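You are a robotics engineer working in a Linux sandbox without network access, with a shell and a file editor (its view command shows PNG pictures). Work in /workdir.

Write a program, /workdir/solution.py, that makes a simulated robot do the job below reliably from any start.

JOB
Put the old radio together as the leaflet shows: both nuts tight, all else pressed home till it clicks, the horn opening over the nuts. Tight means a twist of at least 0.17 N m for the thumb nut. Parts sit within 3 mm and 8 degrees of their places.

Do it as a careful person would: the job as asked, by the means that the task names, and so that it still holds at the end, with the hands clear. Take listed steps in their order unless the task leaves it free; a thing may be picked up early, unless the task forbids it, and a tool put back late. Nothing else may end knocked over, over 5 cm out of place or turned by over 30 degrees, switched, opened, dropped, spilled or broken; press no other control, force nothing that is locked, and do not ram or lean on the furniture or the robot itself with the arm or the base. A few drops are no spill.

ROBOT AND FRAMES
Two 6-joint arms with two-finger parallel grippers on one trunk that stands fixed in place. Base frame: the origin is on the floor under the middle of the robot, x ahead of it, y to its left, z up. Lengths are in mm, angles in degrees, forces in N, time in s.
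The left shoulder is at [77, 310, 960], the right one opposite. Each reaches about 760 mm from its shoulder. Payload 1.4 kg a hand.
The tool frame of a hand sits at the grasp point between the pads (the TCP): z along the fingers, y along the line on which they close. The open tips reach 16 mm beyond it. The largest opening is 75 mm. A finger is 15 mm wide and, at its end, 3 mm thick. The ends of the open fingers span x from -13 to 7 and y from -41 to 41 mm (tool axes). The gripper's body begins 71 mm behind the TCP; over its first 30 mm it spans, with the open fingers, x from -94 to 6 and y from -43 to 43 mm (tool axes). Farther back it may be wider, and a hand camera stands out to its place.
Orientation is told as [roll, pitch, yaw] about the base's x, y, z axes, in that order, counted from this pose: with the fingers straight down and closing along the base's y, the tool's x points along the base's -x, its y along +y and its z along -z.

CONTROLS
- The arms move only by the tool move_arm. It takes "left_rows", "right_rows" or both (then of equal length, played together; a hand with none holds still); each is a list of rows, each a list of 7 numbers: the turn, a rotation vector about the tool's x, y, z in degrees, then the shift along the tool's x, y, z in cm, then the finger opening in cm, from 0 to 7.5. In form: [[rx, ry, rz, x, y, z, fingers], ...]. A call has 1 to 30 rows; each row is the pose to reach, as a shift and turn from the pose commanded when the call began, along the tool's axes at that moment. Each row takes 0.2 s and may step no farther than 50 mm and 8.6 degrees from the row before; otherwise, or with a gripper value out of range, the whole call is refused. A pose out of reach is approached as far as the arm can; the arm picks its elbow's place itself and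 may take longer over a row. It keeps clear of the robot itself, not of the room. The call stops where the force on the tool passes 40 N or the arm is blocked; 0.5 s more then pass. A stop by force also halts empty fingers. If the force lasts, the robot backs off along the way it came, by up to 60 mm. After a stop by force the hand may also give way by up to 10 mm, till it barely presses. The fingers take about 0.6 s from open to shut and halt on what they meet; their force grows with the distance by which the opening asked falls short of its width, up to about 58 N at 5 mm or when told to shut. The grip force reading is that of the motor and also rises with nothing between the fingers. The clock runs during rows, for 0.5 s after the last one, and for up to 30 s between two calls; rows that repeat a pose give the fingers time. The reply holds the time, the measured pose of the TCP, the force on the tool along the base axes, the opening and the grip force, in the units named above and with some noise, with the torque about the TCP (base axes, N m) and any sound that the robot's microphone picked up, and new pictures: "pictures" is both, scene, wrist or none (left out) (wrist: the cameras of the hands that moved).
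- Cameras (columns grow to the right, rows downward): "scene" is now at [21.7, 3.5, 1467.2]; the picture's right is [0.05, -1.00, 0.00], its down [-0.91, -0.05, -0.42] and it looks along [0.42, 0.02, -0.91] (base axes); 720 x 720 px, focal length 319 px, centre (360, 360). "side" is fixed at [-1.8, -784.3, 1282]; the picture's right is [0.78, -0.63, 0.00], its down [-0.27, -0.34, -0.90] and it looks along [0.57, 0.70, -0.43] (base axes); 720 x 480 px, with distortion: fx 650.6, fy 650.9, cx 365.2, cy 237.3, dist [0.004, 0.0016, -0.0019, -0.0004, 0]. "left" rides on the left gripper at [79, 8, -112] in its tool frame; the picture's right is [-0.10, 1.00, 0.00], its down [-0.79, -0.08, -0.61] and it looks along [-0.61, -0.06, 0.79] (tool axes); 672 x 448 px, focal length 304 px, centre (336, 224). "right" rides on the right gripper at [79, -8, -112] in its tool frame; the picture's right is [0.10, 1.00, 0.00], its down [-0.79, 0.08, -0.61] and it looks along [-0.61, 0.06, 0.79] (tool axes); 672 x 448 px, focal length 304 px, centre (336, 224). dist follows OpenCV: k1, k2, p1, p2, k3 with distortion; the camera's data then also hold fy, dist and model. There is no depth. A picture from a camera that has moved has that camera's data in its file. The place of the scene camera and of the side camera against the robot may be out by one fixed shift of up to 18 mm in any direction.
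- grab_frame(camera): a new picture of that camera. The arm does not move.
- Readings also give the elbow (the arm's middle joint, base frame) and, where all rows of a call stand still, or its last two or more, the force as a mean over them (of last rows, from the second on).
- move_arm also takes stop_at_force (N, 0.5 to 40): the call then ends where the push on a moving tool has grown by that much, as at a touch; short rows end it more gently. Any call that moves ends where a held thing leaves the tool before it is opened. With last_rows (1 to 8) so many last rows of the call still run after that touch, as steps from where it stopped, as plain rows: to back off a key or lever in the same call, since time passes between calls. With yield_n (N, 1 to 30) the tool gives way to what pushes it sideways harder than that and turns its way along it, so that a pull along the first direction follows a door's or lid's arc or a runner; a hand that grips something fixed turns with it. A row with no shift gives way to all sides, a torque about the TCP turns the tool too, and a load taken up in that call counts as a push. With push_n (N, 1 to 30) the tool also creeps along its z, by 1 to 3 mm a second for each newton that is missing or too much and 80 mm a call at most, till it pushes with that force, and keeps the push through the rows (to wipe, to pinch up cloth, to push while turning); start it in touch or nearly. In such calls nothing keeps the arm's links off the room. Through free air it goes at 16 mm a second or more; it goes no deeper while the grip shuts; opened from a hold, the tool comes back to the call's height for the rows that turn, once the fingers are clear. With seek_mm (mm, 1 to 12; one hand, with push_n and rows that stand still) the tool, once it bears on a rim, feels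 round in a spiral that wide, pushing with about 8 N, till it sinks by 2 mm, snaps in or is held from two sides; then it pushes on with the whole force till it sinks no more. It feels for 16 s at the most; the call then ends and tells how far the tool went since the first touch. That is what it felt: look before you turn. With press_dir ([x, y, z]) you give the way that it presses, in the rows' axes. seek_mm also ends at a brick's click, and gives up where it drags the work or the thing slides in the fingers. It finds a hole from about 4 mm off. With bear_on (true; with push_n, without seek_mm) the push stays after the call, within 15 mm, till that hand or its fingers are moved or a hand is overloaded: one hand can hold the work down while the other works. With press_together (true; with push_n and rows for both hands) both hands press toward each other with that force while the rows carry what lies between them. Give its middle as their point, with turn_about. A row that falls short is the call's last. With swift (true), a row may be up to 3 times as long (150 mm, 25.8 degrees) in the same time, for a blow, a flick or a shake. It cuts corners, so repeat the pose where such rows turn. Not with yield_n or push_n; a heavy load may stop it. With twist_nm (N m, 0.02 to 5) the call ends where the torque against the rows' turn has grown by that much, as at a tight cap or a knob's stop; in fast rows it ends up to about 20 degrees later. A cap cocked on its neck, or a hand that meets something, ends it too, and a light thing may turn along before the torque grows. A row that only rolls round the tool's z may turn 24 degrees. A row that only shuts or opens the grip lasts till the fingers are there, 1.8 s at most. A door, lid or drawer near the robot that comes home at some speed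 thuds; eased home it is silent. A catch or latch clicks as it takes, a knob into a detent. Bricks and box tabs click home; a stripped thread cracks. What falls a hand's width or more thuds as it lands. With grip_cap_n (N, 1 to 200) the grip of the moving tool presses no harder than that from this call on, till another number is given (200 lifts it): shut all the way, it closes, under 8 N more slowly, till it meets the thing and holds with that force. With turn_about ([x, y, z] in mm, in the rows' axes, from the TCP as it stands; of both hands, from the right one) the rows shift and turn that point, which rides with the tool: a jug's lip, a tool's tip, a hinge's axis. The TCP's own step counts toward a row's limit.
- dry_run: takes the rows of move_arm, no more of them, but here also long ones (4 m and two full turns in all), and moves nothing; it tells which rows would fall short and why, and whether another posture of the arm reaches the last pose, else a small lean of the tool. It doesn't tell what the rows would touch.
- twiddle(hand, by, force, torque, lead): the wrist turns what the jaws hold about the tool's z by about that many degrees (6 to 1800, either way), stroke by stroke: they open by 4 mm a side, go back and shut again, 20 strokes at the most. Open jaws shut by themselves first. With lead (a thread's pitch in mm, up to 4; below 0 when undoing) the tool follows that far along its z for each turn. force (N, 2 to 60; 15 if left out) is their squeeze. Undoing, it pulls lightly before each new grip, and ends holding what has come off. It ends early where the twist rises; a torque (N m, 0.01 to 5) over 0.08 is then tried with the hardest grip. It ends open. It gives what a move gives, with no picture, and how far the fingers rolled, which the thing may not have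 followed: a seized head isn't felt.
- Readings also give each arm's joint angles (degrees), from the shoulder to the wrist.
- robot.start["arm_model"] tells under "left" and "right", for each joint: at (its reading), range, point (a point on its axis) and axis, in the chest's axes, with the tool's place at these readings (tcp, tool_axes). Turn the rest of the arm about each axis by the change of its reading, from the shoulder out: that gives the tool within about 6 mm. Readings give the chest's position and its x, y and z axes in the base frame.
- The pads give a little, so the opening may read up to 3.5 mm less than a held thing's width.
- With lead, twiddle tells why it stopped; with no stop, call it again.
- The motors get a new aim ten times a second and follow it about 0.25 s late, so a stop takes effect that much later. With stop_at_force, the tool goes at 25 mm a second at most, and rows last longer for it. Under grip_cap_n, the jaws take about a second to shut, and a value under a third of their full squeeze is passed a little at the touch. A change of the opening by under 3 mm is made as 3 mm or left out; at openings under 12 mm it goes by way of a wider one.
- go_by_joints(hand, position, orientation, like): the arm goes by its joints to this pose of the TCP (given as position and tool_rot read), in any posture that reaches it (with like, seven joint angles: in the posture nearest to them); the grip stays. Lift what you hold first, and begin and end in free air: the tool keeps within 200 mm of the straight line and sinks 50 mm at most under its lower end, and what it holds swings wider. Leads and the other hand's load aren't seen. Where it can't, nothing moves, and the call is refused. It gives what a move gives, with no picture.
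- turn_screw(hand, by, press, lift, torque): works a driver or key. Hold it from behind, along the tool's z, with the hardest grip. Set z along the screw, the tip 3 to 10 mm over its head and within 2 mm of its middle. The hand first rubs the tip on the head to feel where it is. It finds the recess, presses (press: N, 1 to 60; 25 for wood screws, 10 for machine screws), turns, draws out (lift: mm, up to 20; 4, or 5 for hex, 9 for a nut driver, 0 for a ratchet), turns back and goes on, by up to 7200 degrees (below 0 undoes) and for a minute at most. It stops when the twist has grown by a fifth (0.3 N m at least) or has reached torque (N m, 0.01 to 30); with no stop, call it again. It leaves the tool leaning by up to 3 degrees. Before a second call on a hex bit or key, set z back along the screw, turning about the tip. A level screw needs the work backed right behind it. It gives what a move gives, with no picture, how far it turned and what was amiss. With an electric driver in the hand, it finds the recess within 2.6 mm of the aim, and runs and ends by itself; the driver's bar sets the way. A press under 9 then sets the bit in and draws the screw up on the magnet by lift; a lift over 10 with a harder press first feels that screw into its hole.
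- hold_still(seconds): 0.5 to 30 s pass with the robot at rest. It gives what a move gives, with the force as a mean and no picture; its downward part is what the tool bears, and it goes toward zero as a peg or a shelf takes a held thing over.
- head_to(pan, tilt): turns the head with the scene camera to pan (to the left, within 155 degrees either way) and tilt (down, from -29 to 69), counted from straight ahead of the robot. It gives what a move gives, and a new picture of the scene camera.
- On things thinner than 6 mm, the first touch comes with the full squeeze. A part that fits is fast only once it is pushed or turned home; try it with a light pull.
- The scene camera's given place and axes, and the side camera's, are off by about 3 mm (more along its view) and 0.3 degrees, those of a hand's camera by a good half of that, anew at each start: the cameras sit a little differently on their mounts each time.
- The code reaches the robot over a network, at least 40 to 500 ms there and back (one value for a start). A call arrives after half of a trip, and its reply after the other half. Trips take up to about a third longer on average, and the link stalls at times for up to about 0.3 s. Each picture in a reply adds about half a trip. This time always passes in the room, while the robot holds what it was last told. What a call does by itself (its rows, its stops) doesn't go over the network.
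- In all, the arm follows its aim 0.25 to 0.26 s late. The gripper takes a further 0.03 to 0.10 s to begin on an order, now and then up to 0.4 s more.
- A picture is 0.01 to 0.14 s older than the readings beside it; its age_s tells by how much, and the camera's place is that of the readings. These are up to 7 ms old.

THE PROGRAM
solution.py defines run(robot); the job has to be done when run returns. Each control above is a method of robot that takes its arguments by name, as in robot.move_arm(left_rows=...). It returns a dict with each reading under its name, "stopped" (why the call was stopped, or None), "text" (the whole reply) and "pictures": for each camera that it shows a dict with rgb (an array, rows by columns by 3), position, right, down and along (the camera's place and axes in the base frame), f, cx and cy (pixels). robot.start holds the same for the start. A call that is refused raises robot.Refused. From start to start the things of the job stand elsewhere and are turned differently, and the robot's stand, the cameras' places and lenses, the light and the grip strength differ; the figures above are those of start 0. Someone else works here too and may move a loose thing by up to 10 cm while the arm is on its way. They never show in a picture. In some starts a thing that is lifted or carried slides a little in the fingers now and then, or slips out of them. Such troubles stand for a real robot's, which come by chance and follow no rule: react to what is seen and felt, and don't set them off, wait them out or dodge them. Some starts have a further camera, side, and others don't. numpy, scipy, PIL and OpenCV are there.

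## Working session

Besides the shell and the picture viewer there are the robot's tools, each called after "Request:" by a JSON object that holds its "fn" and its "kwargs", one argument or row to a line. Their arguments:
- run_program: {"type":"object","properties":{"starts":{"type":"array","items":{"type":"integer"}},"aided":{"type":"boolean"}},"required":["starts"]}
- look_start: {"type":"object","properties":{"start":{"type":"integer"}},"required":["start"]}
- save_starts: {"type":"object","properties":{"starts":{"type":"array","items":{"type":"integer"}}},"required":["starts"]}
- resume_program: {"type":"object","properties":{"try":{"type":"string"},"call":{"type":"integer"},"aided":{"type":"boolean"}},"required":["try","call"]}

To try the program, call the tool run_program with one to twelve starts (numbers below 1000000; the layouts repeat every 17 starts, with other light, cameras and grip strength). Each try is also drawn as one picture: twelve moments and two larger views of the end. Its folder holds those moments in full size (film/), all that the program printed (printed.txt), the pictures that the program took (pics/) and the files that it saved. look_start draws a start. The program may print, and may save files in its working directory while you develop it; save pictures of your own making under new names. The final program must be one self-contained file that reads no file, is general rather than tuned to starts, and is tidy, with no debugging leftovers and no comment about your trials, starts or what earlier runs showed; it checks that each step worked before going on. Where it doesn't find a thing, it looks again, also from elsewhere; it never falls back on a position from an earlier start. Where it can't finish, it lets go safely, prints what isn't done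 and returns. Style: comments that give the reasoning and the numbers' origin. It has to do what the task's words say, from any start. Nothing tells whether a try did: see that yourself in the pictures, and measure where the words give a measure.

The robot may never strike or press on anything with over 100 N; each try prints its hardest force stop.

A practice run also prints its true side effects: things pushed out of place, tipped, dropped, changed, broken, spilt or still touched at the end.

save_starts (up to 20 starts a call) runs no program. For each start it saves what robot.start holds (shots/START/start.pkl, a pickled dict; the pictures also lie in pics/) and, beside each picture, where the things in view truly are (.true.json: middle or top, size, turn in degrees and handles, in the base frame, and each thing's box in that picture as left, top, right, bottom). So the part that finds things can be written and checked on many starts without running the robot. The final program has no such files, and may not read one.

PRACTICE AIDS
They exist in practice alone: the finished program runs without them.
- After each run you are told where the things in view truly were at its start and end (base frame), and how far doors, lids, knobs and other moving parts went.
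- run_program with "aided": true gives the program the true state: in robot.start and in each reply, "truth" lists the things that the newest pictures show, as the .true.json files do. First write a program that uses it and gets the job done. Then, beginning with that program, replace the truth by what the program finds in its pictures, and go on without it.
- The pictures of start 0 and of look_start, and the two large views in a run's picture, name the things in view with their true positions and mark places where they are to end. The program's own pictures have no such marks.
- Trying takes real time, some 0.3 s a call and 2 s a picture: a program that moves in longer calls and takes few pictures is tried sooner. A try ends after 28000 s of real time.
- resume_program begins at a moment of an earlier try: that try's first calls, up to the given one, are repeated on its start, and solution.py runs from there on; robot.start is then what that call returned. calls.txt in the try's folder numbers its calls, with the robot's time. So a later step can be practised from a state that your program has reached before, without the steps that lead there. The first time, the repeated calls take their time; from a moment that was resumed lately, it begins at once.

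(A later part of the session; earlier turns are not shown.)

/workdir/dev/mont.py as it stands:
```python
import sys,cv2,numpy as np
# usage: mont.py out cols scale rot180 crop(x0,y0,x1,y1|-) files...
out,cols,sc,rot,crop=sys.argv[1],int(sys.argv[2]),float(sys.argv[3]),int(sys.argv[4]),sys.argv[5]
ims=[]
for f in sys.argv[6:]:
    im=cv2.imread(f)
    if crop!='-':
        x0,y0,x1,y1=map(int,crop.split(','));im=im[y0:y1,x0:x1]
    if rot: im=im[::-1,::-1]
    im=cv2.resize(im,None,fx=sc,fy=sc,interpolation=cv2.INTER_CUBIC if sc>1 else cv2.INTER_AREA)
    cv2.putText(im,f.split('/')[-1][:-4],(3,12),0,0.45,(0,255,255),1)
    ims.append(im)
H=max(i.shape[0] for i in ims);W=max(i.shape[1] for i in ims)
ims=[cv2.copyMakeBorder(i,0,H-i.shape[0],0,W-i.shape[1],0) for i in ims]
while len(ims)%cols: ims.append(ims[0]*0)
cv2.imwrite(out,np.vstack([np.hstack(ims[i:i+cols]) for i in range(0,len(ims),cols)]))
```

```bash
cd /workdir; cat src/f_plan.py
```

```text
# ---------------------------------------------------------------------------------------------
# Planning: which hand takes a part how, whether it has to be laid down on the way, and by which
# route the arm goes. Costs are in no unit; laying a part down and taking it again counts 5.
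# ---------------------------------------------------------------------------------------------

# The fingers open this much wider than the part, come from this far back along their own line,
# and a part is lifted or lowered straight by this much.
ROOM, STAND_OFF, LIFT = 14, 55, 35
# To let go of a part that sits in its place, less will do.
RELEASE = 6
# The parts click at 11 to 25 N. The horn does so only within 2 degrees of upright, which at its
# top is 5 mm, a sixth of TIPPY.
PUSH, TIPPY = 21, 30

# One carry of a thing: by which arm and grip, from which pose to which, and whether that is its seat.
Move = namedtuple("Move", "thing arm grip start end final")


def keep_sound_grips(kind):
    """Drops the grips in which, or on the way to which, the hand meets the part elsewhere."""
    def room(gaps, off):
        centres = carry(kind.grips @ shift(off), hand_at(gaps))
        near = kind.shape.quick_distance(centres.reshape(-1, 3)).reshape(centres.shape[:2])
        return (near - HAND_BALLS[:, 3]).min(1)

    sound = room(kind.widths + 1, 0 * X) > -0.6
    if kind in (GREEN_COIL, BLUE_COIL):
        # A coil's ring stands out beyond its base, so a hand that is a little off would catch it.
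        sound &= np.minimum(room(kind.widths + 5, 3 * X), room(kind.widths + 5, -3 * X)) > -0.6
    for back in range(0, STAND_OFF, 9):
        sound &= room(kind.widths + ROOM, -back * Z) > 2.5
    kind.grips, kind.widths, kind.costs = kind.grips[sound], kind.widths[sound], kind.costs[sound]


for _kind in set(PARTS):
    keep_sound_grips(_kind)


def squared(kind, T):
    """The same pose of a round part, spun so that its y axis is level if it lies."""
    if not kind.round or abs(T[2, 2]) > 0.9:
        return T
    return T @ turn(Z, np.degrees(np.arctan2(T[2, 1], T[2, 0])))


def tipping(arm, T, tools):
    """How far the hand's command strays sideways for a push on the horn, weighed by its height.

    The wrist's stiffness is known to a sixth, and that much of this goes into tipping the horn.
    """
    wound = arm.wound(arm.joints(tools), PUSH * unit(T[:3, 3] - tools[..., :3, 3]))
    return np.linalg.norm((arm.tool(wound) - tools)[..., :2, 3], axis=-1) * (tools - T)[..., 2, 3] / 150


def reach_cost(arm, tools, back=STAND_OFF):
    """How hard it is for the arm to be at these poses, above them and back from them."""
    q = np.array([arm.joints(T) for T in (tools, shift(LIFT * Z) @ tools, tools @ shift(-back * Z))])
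    slack = arm.slack(q).min(0)
    # How many mm the arm could still stretch: near its full length a degree is worth very little.
    spare = 2 * UPPER_ARM * (1 - np.cos(np.radians(q[..., 2].min(0) - STRETCHED) / 2))
    costs = 2.5 * np.exp(-np.maximum(slack, 0) / 6) + 3 * np.exp(-spare / 10)
    return np.where(slack > 0, costs, np.inf)


def room_cost(bench, arm, thing, tools, widths, room, back, table_grace):
    """How near the hand comes to other things at these poses and on its way there and back."""
    stages = [(tools @ shift(-way * Z), widths + room, way / 8) for way in back * np.r_[0, 0.2, 0.5, 1]]
    stages += [(shift(way * Z) @ tools, widths, way / 8) for way in (0, LIFT / 2, LIFT)]
    near = np.min([bench.clearance(*arm.balls(arm.joints(T), gap), thing, table_grace) - spare
                   for T, gap, spare in stages], 0)
    return np.where(near > 1, 8 / np.maximum(near, 1), np.inf)


def table_grips(kind, T, level):
    """The spins and grips by which a part that lies like T can be taken, with their costs."""
    spins, grips = grid(range(len(kind.spins)), range(len(kind.grips))).astype(int).T
    tools = T @ kind.spins[spins] @ kind.grips[grips]
    some = tools[:, 2, 2] < 0.2
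    spins, grips, tools = spins[some], grips[some], tools[some]
    heights = carry(tools, hand_at(kind.widths[grips] + ROOM))[..., 2] - HAND_BALLS[:, 3] - level
    height, camera = heights.min(1), carry(tools, (79, 0, -112))[:, 2] - level
    # Pads that close aslant shove the part, and a camera near the table sees depths badly.
    costs = (np.minimum((tools[:, 2, 1] / 0.2) ** 2, 2.5) + np.maximum(90 - camera, 0) / 40
             + 4 / np.maximum(height, 1) + kind.costs[grips])
    return spins[height > 0], grips[height > 0], costs[height > 0]


class Stop:
    """A pose at which a part is taken or left, and for each hand and grip the best way to."""

    def __init__(self, T, grip_count):
        self.T, self.checked = T, False
        self.costs, self.spins = np.full((2, grip_count), np.inf), np.zeros((2, grip_count), int)

    def note(self, hand, spins, grips, costs):
        self.costs[hand] = np.inf
        order = np.argsort(-costs)
        self.costs[hand, grips[order]], self.spins[hand, grips[order]] = costs[order], spins[order]


class Planner:
    def __init__(self, bench, arms):
        self.bench, self.arms, self.random = bench, arms, np.random.default_rng(0)

    def weigh(self, arm, thing, T, spins, grips, costs, room=ROOM, back=STAND_OFF):
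        tools = T @ thing.kind.spins[spins] @ thing.kind.grips[grips]
        costs = costs + reach_cost(arm, tools, back)
        some = np.isfinite(costs)
        if some.any():
            costs[some] += room_cost(self.bench, arm, thing, tools[some],
                                     thing.kind.widths[grips[some]], room, back, 30 * (room == ROOM))
        return costs

    def on_table(self, thing, T):
        kind = thing.kind
        stop = Stop(squared(kind, T), len(kind.grips))
        # If it seems to lie in the table, it is the table's height that is out.
        level = min(self.bench.level(carry(T, kind.shape.middle)), carry(T, kind.shape.points)[:, 2].min())
        spins, grips, costs = table_grips(kind, stop.T, level)
        for hand, arm in enumerate(self.arms):
            stop.note(hand, spins, grips, self.weigh(arm, thing, stop.T, spins, grips, costs))
        stop.checked = True
        return stop

    def at_seat(self, thing, T, seated=False):
        kind = thing.kind
        room, back = (ROOM, STAND_OFF) if seated or kind is HORN else (RELEASE, 30)
        stop = Stop(T, len(kind.grips))
        spins, grips = grid(range(len(kind.spins)), range(len(kind.grips))).astype(int).T
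        # The camera has to see the panel from above.
        camera = T @ kind.spins[spins] @ kind.grips[grips] @ self.arms[0].mount
        height = camera[:, 2, 3] - self.bench.cabinet[2, 3]
        base = kind.costs[grips] + np.where(height > 15, np.maximum(70 - height, 0) / 30, np.inf)
        if kind is not HORN:
            # The picture ends 36 degrees from its middle, and the socket should lie well in it.
            _, down, along = carry(inv(camera), T[:3, 3]).T
            base += np.maximum(np.degrees(np.arctan2(np.abs(down), along)) - 26, 0) / 3
            # Nor should the parts that are in place already hide it.
            marks = np.c_[T[:2, 3] + grid((-9, 9), (-9, 9)), [self.bench.cabinet[2, 3] + 17] * 4]
            some = np.isfinite(base)
            base[some] += 6 * self.bench.hidden(marks, camera[some, :3, 3] + 10 * Z, thing).mean(1)
        if kind in (RED_VALVE, SILVER_VALVE, GOLD_VALVE):
            # From above a valve's bulb hides its base, and all the more if it is held by its tip.
            steep = np.maximum(30 - angle(camera[:, :3, 3] - T[:3, 3], Z), 0)
            base += steep / 8 + (4 + steep / 2) * (kind.grips[grips, 2, 3] > 65)
        elif kind is NUT:
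            # A hand that leans far sweeps low over the panel as it turns.
            base += np.maximum(angle(kind.grips[grips, :3, 2], -Z) - 25, 0) / 2
        for hand, arm in enumerate(self.arms):
            if kind is NUT:
                costs = self.weigh(arm, thing, T, spins, grips, base, RELEASE, 0)
                costs = stroke_costs(costs.reshape(len(kind.spins), -1)).ravel()
            else:
                costs = self.weigh(arm, thing, T, spins, grips, base, room, back)
                # The joints need room to wind up for the push, and the less of that the better.
                some = np.isfinite(costs)
                tools = T @ kind.spins[spins[some]] @ kind.grips[grips[some]]
                q, thrust, gently = arm.joints(tools), -Z, np.full(len(tools), kind is LINK)
                if kind is HORN:
                    # A grip that would tip it can still set it in, for another to press it home.
                    thrust, tips = unit(T[:3, 3] - tools[:, :3, 3]), tipping(arm, T, tools)
                    gently = (tips > TIPPY) & (not seated)
                    costs[some] += np.where(gently, 7, tips / 6)
                wound = arm.wound(q, np.where(gently, 6, PUSH)[:, None] * thrust)
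                # At 20 degrees a wrist joint counts as blocked.
                most = np.abs(wound - q).max(1)
                costs[some] += most / 20 + np.maximum(most - 15, 0) / 2 + np.maximum(-arm.slack(wound), 0)
            stop.note(hand, spins, grips, costs)
        return stop

    def spare_places(self, thing, rests, away_from=None):
        """Stops on the free table, weighed by reach alone as yet."""
        bench, kind, stops = self.bench, thing.kind, []
        spots = grid(range(250, int(bench.wall), 40), range(-560, 561, 40), [bench.table])
        spots = spots[bench.inland(spots) > 45]
        if away_from:
            spots = spots[np.linalg.norm(spots - away_from.middle, axis=1) > 110 + kind.shape.radius]
        for rest in rests:
            poses = (shift(spots)[:, None] @ kind.lying((0, 0, 0), 20, [rest])).reshape(-1, 4, 4)
            poses = poses @ inv(rest) @ squared(kind, rest)
            outline = kind.shape.sparse[::len(kind.shape.sparse) // 40 + 1]
            room = bench.clearance(carry(poses, outline), 0, thing, table_grace=99)
            poses, room = poses[room > 16], room[room > 16]
            spins, grips, base = table_grips(kind, squared(kind, rest), 0)
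            least = np.full(len(kind.grips), np.inf)
            np.minimum.at(least, grips, base)
            spins, grips, base = [a[base < least[grips] + 0.3] for a in (spins, grips, base)]
            tools = poses[:, None] @ (kind.spins[spins] @ kind.grips[grips])
            new = [Stop(T, len(kind.grips)) for T in poses]
            # What slips from the fingers near the table's rim goes over it; what stands tall tips.
            risk = (30 / room + np.maximum(130 - bench.inland(poses[:, :3, 3]), 0) / 40
                    + max(carry(rest, kind.shape.middle)[2] - 60, 0) / 8)
            for hand, arm in enumerate(self.arms):
                costs = base + reach_cost(arm, tools) + risk[:, None]
                for stop, row in zip(new, costs):
                    stop.note(hand, spins, grips, row)
            stops += new
        return stops

    def best_move(self, thing, costs, first, last, final):
        """The move from one stop to another by the hand and grip that cost least; or None."""
        if costs.min() == np.inf:
            return None
        hand, grip = np.unravel_index(costs.argmin(), costs.shape)
        start, end = [stop.T @ thing.kind.spins[stop.spins[hand, grip]] for stop in (first, last)]
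        TRACE("plan", thing, hand, grip, costs.min(), first.costs[hand, grip], last.costs[hand, grip], final)
        return Move(thing, self.arms[hand], grip, start, end, final)

    def resting_place(self, arm):
        """Poses of part and tool to lay the held part down as it sits in the fingers; or None."""
        thing = copy.copy(arm.held)
        thing.kind = kind = copy.copy(thing.kind)
        kind.grips, kind.widths, kind.costs = inv(arm.grip)[None], np.array([arm.opening]), np.zeros(1)
        hand, at = self.arms.index(arm), arm.part[:3, 3]

        def cost(stop):
            return stop.costs[hand, 0] + np.linalg.norm(stop.T[:3, 3] - at) / 150

        stops = sorted(self.spare_places(thing, kind.rests[:kind.usual if thing.lost is None else None]), key=cost)
        stop = min([self.on_table(thing, stop.T) for stop in stops[:30]], key=cost, default=None)
        if stop is None or cost(stop) == np.inf:
            return None
        end = stop.T @ kind.spins[stop.spins[hand, 0]]
        return end, end @ kind.grips[0]

    def next_move(self, thing, shunned, away_from=None):
        """The first move of the cheapest way to the thing's seat, or None.

        shunned:   an extra cost for each hand and grip, for those that went wrong before.
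        away_from: another thing; this one is then only to be moved out of that one's way.
        """
        kind, seat = thing.kind, self.bench.cabinet @ SEATS[self.bench.things.index(thing)]
        first, last = self.on_table(thing, thing.T), self.at_seat(thing, seat)
        take, fit = first.costs + shunned, last.costs + shunned
        best, target = take + fit + (np.inf if away_from else 0), last
        stops, tipped = [], []
        if 9 < best.min() and take.min() < np.inf:
            # What has fallen over may have to lie on its side once more before it is right again.
            tilt = angle(thing.T[:3, 2], Z) * (kind.rests[0][2, 2] > 0.99)
            fallen = thing.lost is not None or tilt > 25
            stops = self.spare_places(thing, kind.rests[:None if fallen else kind.usual], away_from)
            # Near the table a hand turns a low part by some 80 degrees at the most. So it may be
            # set down askew, as nearly upright as can be, to topple on from there.
            tipped = self.spare_places(thing, [kind.posed(turn(X, left)) for left in tilt - np.arange(40, 91, 10)
                                               if left > 0], away_from)
        if stops or tipped:
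            hopes = np.r_[[np.nan] * len(stops), [15 + angle(stop.T[:3, 2], Z) / 3 for stop in tipped]]
            stops, firm = stops + tipped, np.isnan(hopes)
            costs = np.array([stop.costs for stop in stops])
            for _ in range(200):
                # What it costs from each spare place on, directly or by way of one more.
                direct = np.where(firm, (costs + fit).min((1, 2)), hopes)
                onward = 5 + (costs + direct[:, None, None]).min(0)
                rest = np.where(firm, np.minimum(direct, (costs + onward).min((1, 2))), hopes)
                total = take + 5 + costs + rest[:, None, None]
                k = total.min((1, 2)).argmin()
                if total[k].min() >= best.min():
                    break
                used = [k]
                if rest[k] < direct[k]:
                    hand, grip = np.unravel_index((costs[k] + onward).argmin(), onward.shape)
                    used.append((costs[:, hand, grip] + direct).argmin())
                if all(stops[i].checked for i in used):
                    best, target = total[k], stops[k]
                    break
                for i in used:
                    if not stops[i].checked:
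                        stops[i] = self.on_table(thing, stops[i].T)
                        costs[i] = np.maximum(costs[i], stops[i].costs)
        return self.best_move(thing, best, first, target, target is last)

    def seated_move(self, thing, shunned):
        """The best grip on a part that is in its place but has yet to be turned or pressed home."""
        stop = self.at_seat(thing, self.bench.cabinet @ thing.place, True)
        return self.best_move(thing, stop.costs + 2 * shunned, stop, stop, True)

    def hindrances(self, thing):
        """The neighbours without which the thing would be much easier to take, the worst first."""
        def cost_without(others):
            poses = [(other.T, other.known) for other in others]
            for other in others:
                other.T = other.known = None
            cost = self.on_table(thing, thing.T).costs.min()
            for other, (T, known) in zip(others, poses):
                other.T, other.known = T, known
            return cost

        others = [other for other in self.bench.neighbours(thing, 90) if other.kind is not HOLDER]
        now, costs = cost_without([]), {other: cost_without([other]) for other in others}
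        helpful = sorted([other for other in others if costs[other] < now - 5], key=costs.get)
        # It may take more than one to free it.
        return helpful or (others if now == np.inf and cost_without(others) < now else [])

    def other(self, arm):
        return self.arms[arm is self.arms[0]]

    def apart(self, arm, centres, radii):
        """The least room that each set of balls has from the other arm and its load."""
        other = self.other(arm)
        if other.away:
            return np.full(centres.shape[:-2], np.inf)
        balls, sizes = other.balls(other.q, other.opening)
        room = cdist(centres.reshape(-1, 3), balls[sizes > 8]) - sizes[sizes > 8]
        room = room.min(1)
        if other.held:
            load = other.held.kind.shape.quick_distance(carry(inv(other.part), centres.reshape(-1, 3)))
            room = np.minimum(room, load)
        return (room.reshape(centres.shape[:-1]) - radii).min(-1)

    def route(self, arm, goal, spare=0):
        """Joint angles on a clear way to `goal`: the straight one, bent as little as needs be."""
        start = arm.q
        share = (1 - np.cos(np.linspace(0, np.pi, 36))) / 2
        straight = start + share[:, None] * (goal - start)
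        waves = np.sin(np.pi * np.outer(share, (1, 2, 3))) / (1, 2, 4)

        def shortfall(paths):
            centres, radii = arm.balls(paths, arm.gap, arm.held is not None)
            room = np.minimum(self.bench.clearance(centres, radii + spare, arm.held),
                              self.apart(arm, centres, radii + 10))
            gone = np.linalg.norm(centres - centres[:, :1], axis=-1).max(-1)
            left = np.linalg.norm(centres - centres[:, -1:], axis=-1).max(-1)
            # Near its ends the way need not be freer than they are.
            wanted = np.minimum(np.minimum(room[:, :1] + 0.12 * gone, room[:, -1:] + 0.12 * left), 24)
            slack = arm.slack(paths)
            tight = np.minimum(np.minimum(slack[:, :1], slack[:, -1:]), 2) - slack
            return np.maximum(wanted - 2 - room, 0).max(1) + np.maximum(tight, 0).max(1)

        bend, worst = np.zeros((3, 6)), shortfall(straight[None])[0]
        for attempt in range(25):
            if worst == 0:
                break
            bends = bend + self.random.normal(0, 1, (16, 3, 6)) * (4, 5, 5, 6, 6, 8)
            if attempt == 0:
                # Drawing back the shoulder and raising the forearm lifts the hand.
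                bends[:] = 0
                bends[:, 0, 1:4] = grid((0, -6, -14, -26), (0, -6, -14, -26)) @ [[1, 0, 0.5], [0, 1, -0.5]]
            short = shortfall(straight + waves @ bends)
            k = np.argmin(short + 0.01 * np.abs(bends).sum((1, 2)))
            if short[k] < worst:
                bend, worst = bends[k], short[k]
        if worst > 6:
            raise Setback("no clear way for the arm")
        return straight + waves @ bend


def stroke_costs(costs):
    """For a nut the costs by spin and grip go by how far the hand can then turn it clockwise."""
    free, run = np.isfinite(costs), np.zeros(costs.shape)
    worst, going = np.where(free, costs, 0), free
    for steps in range(1, 13):
        going = going & np.roll(free, steps, 0)
        run, worst = run + going, np.where(going, np.maximum(worst, np.roll(costs, steps, 0)), worst)
    # Spins are 15 degrees apart, the nut's flats 45.
    return np.where(run >= 3, 0.3 * worst + 6 / np.maximum(run // 3, 1), np.inf)
```

```bash
cd /workdir; cat src/b_models.py
```

```text
# ---------------------------------------------------------------------------------------------
# The radio. Its sizes were measured in hand-camera pictures.
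# The cabinet's frame lies in the middle of its panel: x toward the valves, y toward the coils.
# A part's frame lies at the end that goes in first, with z along the way that it comes out.
# ---------------------------------------------------------------------------------------------

PANEL_HEIGHT = 64
VALVE_SOCKETS = [(42, 135), (42, 75), (42, 15), (42, -45)]
HORN_SOCKET = (40, -122)
COIL_SOCKETS = [(-42, 140), (-42, 92)]
DIALS = [(-42, 35), (-42, -30)]
STUDS = [(-42, -88.4), (-42, -146.4)]


def cabinet_shape():
    shape = Shape(2).block((-80, -170, -12), (80, 170, 0), PANEL)
    shape.block((-84, -174, -54), (84, 174, -12), BROWN, edged=False)
    shape.block((-89, -179, -PANEL_HEIGHT), (89, 179, -54), BROWN, edged=False)
    for at, colour in zip(VALVE_SOCKETS, (RED, WHITE, BRASS, WHITE)):
        shape.ring((*at, 0), 13.6, 21.2, colour)
    shape.ring((*HORN_SOCKET, 0), 21, 26.2, BRASS)
    for ((x, y), colour), pin in itertools.product(zip(COIL_SOCKETS, (GREEN, BLUE)), (-9, 9)):
        shape.ring((x + pin, y, 0), 2.7, 7.6, colour)
    for at, radius, colour in zip(DIALS, (22.1, 14.2), (BROWN, CREAM)):
        shape.ring((*at, 0), 0, radius, colour)
    for at in DIALS:
        shape.lathe([(0, 0, BRASS), (3, 0, BRASS), (3, 12, BRASS), (0, 13, BRASS)], shift((*at, 0)))
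    for at in STUDS:
        shape.lathe([(r, z, BRASS) for r, z in [(0, 0), (7, 0), (7, 2.8), (5.8, 4), (3, 4), (3, 14.3),
                                                (0, 15)]], shift((*at, 0)))
    return shape.done()


def holder_shape():
    """Its top is hardly lighter than the table, so its shaded sides and its holes must tell."""
    shape = Shape(2).block((-35, -60, 0), (35, 60, 20), PINE)
    for skin in shape.skin:
        skin[skin[:, 2] < 19, 3] = BROWN
    for x, y in grid((-9, 9), (-29, 29)):
        shape.ring((x, y, 20), 0, 3, BROWN)
    return shape.done()


def link_shape():
    shape = Shape().block((-38, -8.9, 0), (38, 8.9, 2), BRASS)
    shape.block((-7.9, -6.9, 2), (7.9, 6.9, 17.6), BLACK, rounded=1.5)
    return shape.ring((-29, 0, 2), 0, 4, BLACK).ring((29, 0, 2), 0, 4, BLACK).done()


def nut_shape():
    return Shape().lathe([(0, 0, BRASS), (6, 0, BRASS), (6, 5, BRASS), (12.4, 5, BRASS),
                          (12.4, 17, BRASS), (3, 17, BLACK), (0, 17, BLACK)]).done()


def knob_shape(skirt, colour):
    return Shape().lathe([(0, 0, colour), (skirt, 0, colour), (skirt, 2.7, colour),
                          (12.4, 3.5, colour), (12.4, 20.3, colour), (11, 23, colour),
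                          (7, 23, BRASS), (0, 23, BRASS)]).done()


def valve_shape(colour):
    bulb = [(12.3, 22.4), (16.5, 40), (16.5, 57.6), (10.8, 69.3), (10.8, 81.5), (7, 86.2), (0, 87)]
    return Shape().lathe([(0, 0, BLACK), (12.8, 0, BLACK), (12.8, 22.3, colour)]
                         + [(r, z, colour) for r, z in bulb]).done()


def coil_shape(colour):
    shape = Shape().block((-8, -16, 11.5), (8, 16, 27.4), BLACK, rounded=1.5)
    shape.lathe([(14, -7, colour), (25.5, -7, colour), (25.5, 7, colour), (14, 7, colour)],
                shift((0, 0, 51)) @ turn(Y, 90))
    for y in (-9, 9):
        shape.lathe([(0, 0, BRASS), (1.4, 0.6, BRASS), (2, 2, BRASS), (2, 12.5, BRASS),
                     (0, 12.5, BRASS)], shift((0, y, 0)))
    return shape.done()


def horn_shape():
    """The bell opens along x."""
    shape = Shape(2).lathe([(0, 0, BRASS), (19.8, 0, BRASS), (19.8, 27.2, BRASS), (0, 27.2, BRASS)])
    shape.pipe([(x, 0, z, r) for x, z, r in [
        (0, 27, 6.7), (0, 52, 7.2), (-1.4, 59, 7.4), (-5.4, 65, 7.5), (-33.9, 94.3, 8.4),
        (-38.2, 100.7, 8.7), (-39.6, 108, 9), (-39.6, 138.9, 10.4), (-37.3, 146, 10.7),
        (-31, 149.9, 11), (-26.6, 150.4, 11.3)]], BLACK)
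    flare = [(0, -30), (9, -30), (11.3, -26.6), (13.6, -6), (19.4, 9), (26.3, 22), (38.3, 32.6)]
    rim = [(53.2, 40.1), (55.7, 40.1), (55.7, 42.7)]
    bell = [(r, z, BLACK) for r, z in flare] + [(r, z, BRASS) for r, z in rim]
    bell += [(53.2, 42.7, BLACK), (0, 42.7, BLACK)]
    return shape.lathe(bell, shift(150.4 * Z) @ turn(Y, 90)).done()


def pinches(width, middle, closing, in_tool=(0, 0, 4), cost=0.0):
    """The grips that close along `closing` on the part's point `middle`, from every side.

    That point comes to lie at `in_tool`. Each row: the tool's pose in the part, width, cost.
    """
    frame = shift(middle) @ swing(Y, unit(np.array(closing) + [1e-6, 0, 0]))
    tools = frame @ turn(Y, np.arange(0, 360, 10)) @ shift(-np.array(in_tool))
    return [(T, width, cost) for T in tools]


def around(axis, start, degrees):
    return [carry(turn(axis, d), start) for d in degrees]


class Kind:
    """A sort of part: its shape, how it may lie on the table and how it may be gripped.

    fold:  how many turns about its z leave it looking the same (24 stands for round).
    downs: for each way that it may lie, roughly which of its directions points down. The first
           so many are `usual` and it may be laid down so; the others come only from a fall.
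    """

    def __init__(self, name, shape, colour, fold, downs, grips=(), usual=1):
        self.name, self.shape, self.colour, self.round = name, shape, colour, fold == 24
        self.spins, self.usual = turn(Z, np.arange(fold) * 360 / fold), usual
        # The share of its edges that a true fit finds at the least. Chrome shows few of its own,
        # and a coil's ring makes up half of them whichever way its base points.
        self.least = {CHROME: 0.38, GREEN: 0.62, BLUE: 0.62}.get(colour, 0.5)
        # Against a neighbour it may lean any way: 36 directions are at most 20 degrees from any.
        up = np.linspace(-0.97, 0.97, 7 if self.round else 36)
        ways = carry(turn(Z, 137.5 * np.arange(len(up))) @ turn(Y, np.degrees(np.arccos(up))), Z)
        self.leans = [self.posed(swing(way, -Z)) for way in ways]
        faces = ConvexHull(shape.points).equations
        self.rests = []
        for down in downs:
            # It settles on the face of its hull that lies that way from its middle.
            depth = -(faces[:, :3] @ shape.middle + faces[:, 3])
            face = np.argmax(faces[:, :3] @ np.array(down, float) / depth)
            self.rests.append(self.posed(swing(unit(faces[face, :3] + [1e-6, 0, 0]), -Z)))
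        if grips:
            self.grips, self.widths, self.costs = map(np.array, zip(*grips))

    def posed(self, turned):
        """Its pose when it is turned so and touches a table at the origin."""
        T = turned @ shift(-self.shape.middle)
        return shift(-carry(T, self.shape.points)[:, 2].min() * Z) @ T

    def lying(self, at, step, rests=None):
        """Its poses on the table at `at`, turned in steps of so many degrees."""
        poses = []
        for rest in self.rests if rests is None else rests:
            span = 360 / len(self.spins) if abs(rest[2, 2]) > 0.99 else 360
            poses += list(shift(at) @ turn(Z, np.arange(0, span, step)) @ rest)
        return np.array(poses)


# Low parts are taken with the fingertips, so that these stay 3 mm clear of what lies below.
# Grips that cost 6 are for a part that has fallen on its side or its head.
TIPS, VERY_TIPS = (2, 0, 9), (2, 0, 12)


def valve_kind(name, colour):
    # Its ends are too short to forgive a miss of some mm.
    grips = (pinches(33, (0, 0, 49), Y) + pinches(21.6, (0, 0, 77), Y, TIPS, 3.0)
             + pinches(25.6, (0, 0, 11), Y, TIPS, 2.0))
    return Kind(name, valve_shape(colour), colour, 24, [(1, 0, -0.5), -Z], grips, 2)


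def knob_kind(name, skirt, colour):
    grips = pinches(24.8, (0, 0, 14), Y, TIPS) + pinches(2 * skirt, (0, 0, 1.4), Y, TIPS, 6.0)
    return Kind(name, knob_shape(skirt, colour), colour, 24, [-Z, Z, X], grips)


def coil_kind(name, colour):
    grips = pinches(16, (0, 0, 21), X, TIPS, 0.5) + pinches(14, (0, 0, 70), X, cost=0.5)
    grips += pinches(32, (0, 0, 19), Y, VERY_TIPS, 0.5) + pinches(32, (0, 0, 14), Y, VERY_TIPS, 1.0)
    for slant in (-40, -20, 0, 20, 40):
        grips += pinches(51, (0, 0, 51), carry(turn(X, slant), Y), VERY_TIPS, abs(slant) / 60)
    # With one finger in the ring the hand may stand any way round, which helps in a corner.
    for out in around(X, Z, range(-110, 111, 10)):
        grips += pinches(14, 51 * Z + 18.5 * out, out, VERY_TIPS, 2.5)
    return Kind(name, coil_shape(colour), colour, 2, [X, Y], grips)


def horn_kind():
    grips = []
    for closing in around(Z, Y, range(0, 360, 15)):
        grips += pinches(14, (0, 0, 44), closing, (-2, 0, 2))
        grips += pinches(15.8, (-17, 0, 77), carry(turn(Y, -45), closing), (-2, 0, 2), 0.5)
        grips += pinches(19.3, (-40, 0, 122), closing, (-4, 0, -2), 1.0)
        grips += pinches(22.5, (-31, 0, 148), carry(turn(Y, 70), closing), (-2, 0, 2), 1.0)
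        grips += pinches(26, (-19, 0, 150), carry(turn(Y, 90), closing), (-2, 0, 2), 2.5)
    downs = [(1, 0, 0.4), (-0.03, 0, -1), (1, 0, -0.5), Y, -Y]
    return Kind("horn", horn_shape(), BLACK, 1, downs, grips, 3)


CABINET = cabinet_shape()
HOLDER = Kind("coil holder", holder_shape(), BROWN, 2, [-Z])
LINK = Kind("link", link_shape(), BRASS, 2, [-Z, Y, Z],
            pinches(13.8, (0, 0, 12.5), Y, TIPS) + pinches(15.8, (0, 0, 12.5), X, TIPS)
            + pinches(15.8, (0, 0, 12), X, VERY_TIPS, 6.0) + pinches(17.8, (0, 0, 1), Y, TIPS, 6.0)
            + pinches(17.6, (0, 0, 8.8), Z, VERY_TIPS, 6.0))
NUT = Kind("thumb nut", nut_shape(), BRASS, 24, [-Z, Z, (1, 0, 0.1), (1, 0, -1)],
           pinches(24.8, (0, 0, 12), Y, (1, 0, 9)) + pinches(24.8, (0, 0, 8.5), Y, VERY_TIPS, 6.0))
BROWN_KNOB, CREAM_KNOB = knob_kind("brown knob", 24, BROWN), knob_kind("cream knob", 16, CREAM)
RED_VALVE, GOLD_VALVE = valve_kind("red valve", RED), valve_kind("gold valve", BRASS)
SILVER_VALVE = valve_kind("silver valve", CHROME)
GREEN_COIL, BLUE_COIL = coil_kind("green coil", GREEN), coil_kind("blue coil", BLUE)
HORN = horn_kind()
PARTS = [LINK, NUT, NUT, BROWN_KNOB, CREAM_KNOB, RED_VALVE, SILVER_VALVE, GOLD_VALVE, SILVER_VALVE,
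         GREEN_COIL, BLUE_COIL, HORN]


# Where each of these goes, in the leaflet's order: its socket, how far above the panel its lower
# end sits when home and when it first meets rim or pin, and its turn about the upright.
SEATS = ([(np.mean(STUDS, 0), 4, 15, 90)] + [(at, 6, 16, 0) for at in STUDS]
         + [(at, 0, 13, 0) for at in DIALS] + [(at, -11.5, 0, 0) for at in VALVE_SOCKETS]
         + [(at, -11.5, 0, 90) for at in COIL_SOCKETS] + [(HORN_SOCKET, -11.5, 0, 180)])
DEPTHS = [meets - home for _, home, meets, _ in SEATS]
SEATS = [shift((*at, home)) @ turn(Z, degrees) for at, home, _, degrees in SEATS]
```

```bash
cd /workdir; python dev/mont.py v/a.png 2 1 1 - runs/025_start59/o/0344_loose.jpg runs/025_start59/o/0359_loose.jpg runs/025_start59/o/0389_loose.jpg runs/025_start59/o/0414_held.jpg; grep -n -A12 "^call 62[01]\b" runs/025_start59/replies.txt | cut -c1-400 | head -50
```

```text
(no output)
```

View /workdir/v/a.png

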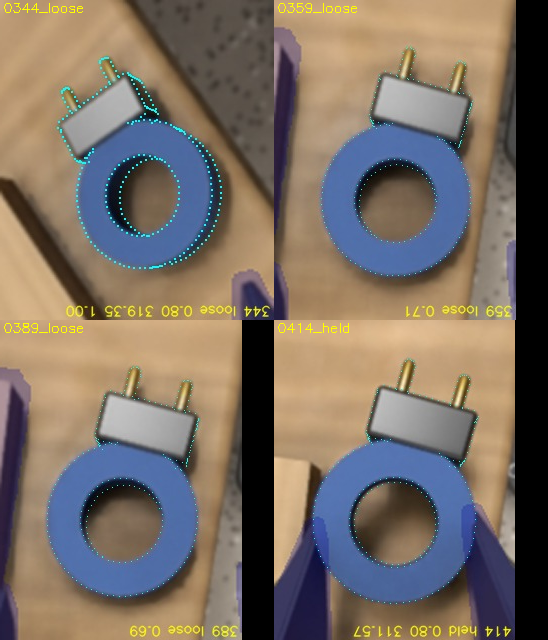

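```bash
cd /workdir; grep -n -E "^(#|call|\[)? *(619|620|621|622|631|632|643)\b" runs/025_start59/replies.txt | cut -c1-700 | head -20; head -c 1200 runs/025_start59/replies.txt
```

```text
=== 1 move_arm {'left_rows': 12}
t: 3.0
left_position: [209.5, 514.5, 1039.2]
left_tool_rot: [0.0, -9.7, 55.1]
left_ft_force: [0.2, -0.1, -2.3]
left_wrist_torque: [0.03, 0.01, 0.02]
left_finger_gap: 75.0
left_grasp_force: 0.0
left_joint angles: [-55.1, -0.2, 0.0, 90.3, 80.2, 90.0, -0.1]
left_elbow: [70.9, 315.8, 1224.0]
right_position: [256.1, -95.4, 1004.7]
right_tool_rot: [-0.3, 0.0, 0.3]
right_ft_force: [-0.8, 0.1, 0.3]
right_wrist_torque: [0.03, -0.01, -0.01]
right_finger_gap: 75.0
right_grasp_force: 0.1
right_joint angles: [40.6, 9.9, 0.0, 88.1, 82.2, 90.2, 40.3]
right_elbow: [110.2, -257.2, 1220.0]
left joints allow a turn about the tool's z of: [120.0, -120.0]
chest position: [-0.3, 0.0, 959.9]
chest axes: [[1.0, 0.0, 0.0], [0.0, 1.0, 0.0], [0.0, 0.0, 1.0]]
head pan, tilt: [3.5, 57.6]
=== 2 move_arm {'right_rows': 15}
t: 6.6
left_position: [209.6, 514.6, 1039.4]
left_tool_rot: [0.0, -9.8, 55.1]
left_ft_force: [-0.2, 0.3, -1.3]
left_wrist_torque: [0.07, -0.03, 0.01]
left_finger_gap: 75.0
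left_grasp_force: 0.1
left_joint angles: [-55.1, -0.2, 0.0, 90.2, 80.2, 89.9, -0.1]
left_elbow: [70.9, 315.8, 1224.0]
right_position: [210.8, -515.3, 1040.1]
right_tool_rot: [0.1, -10.2, -55.
```

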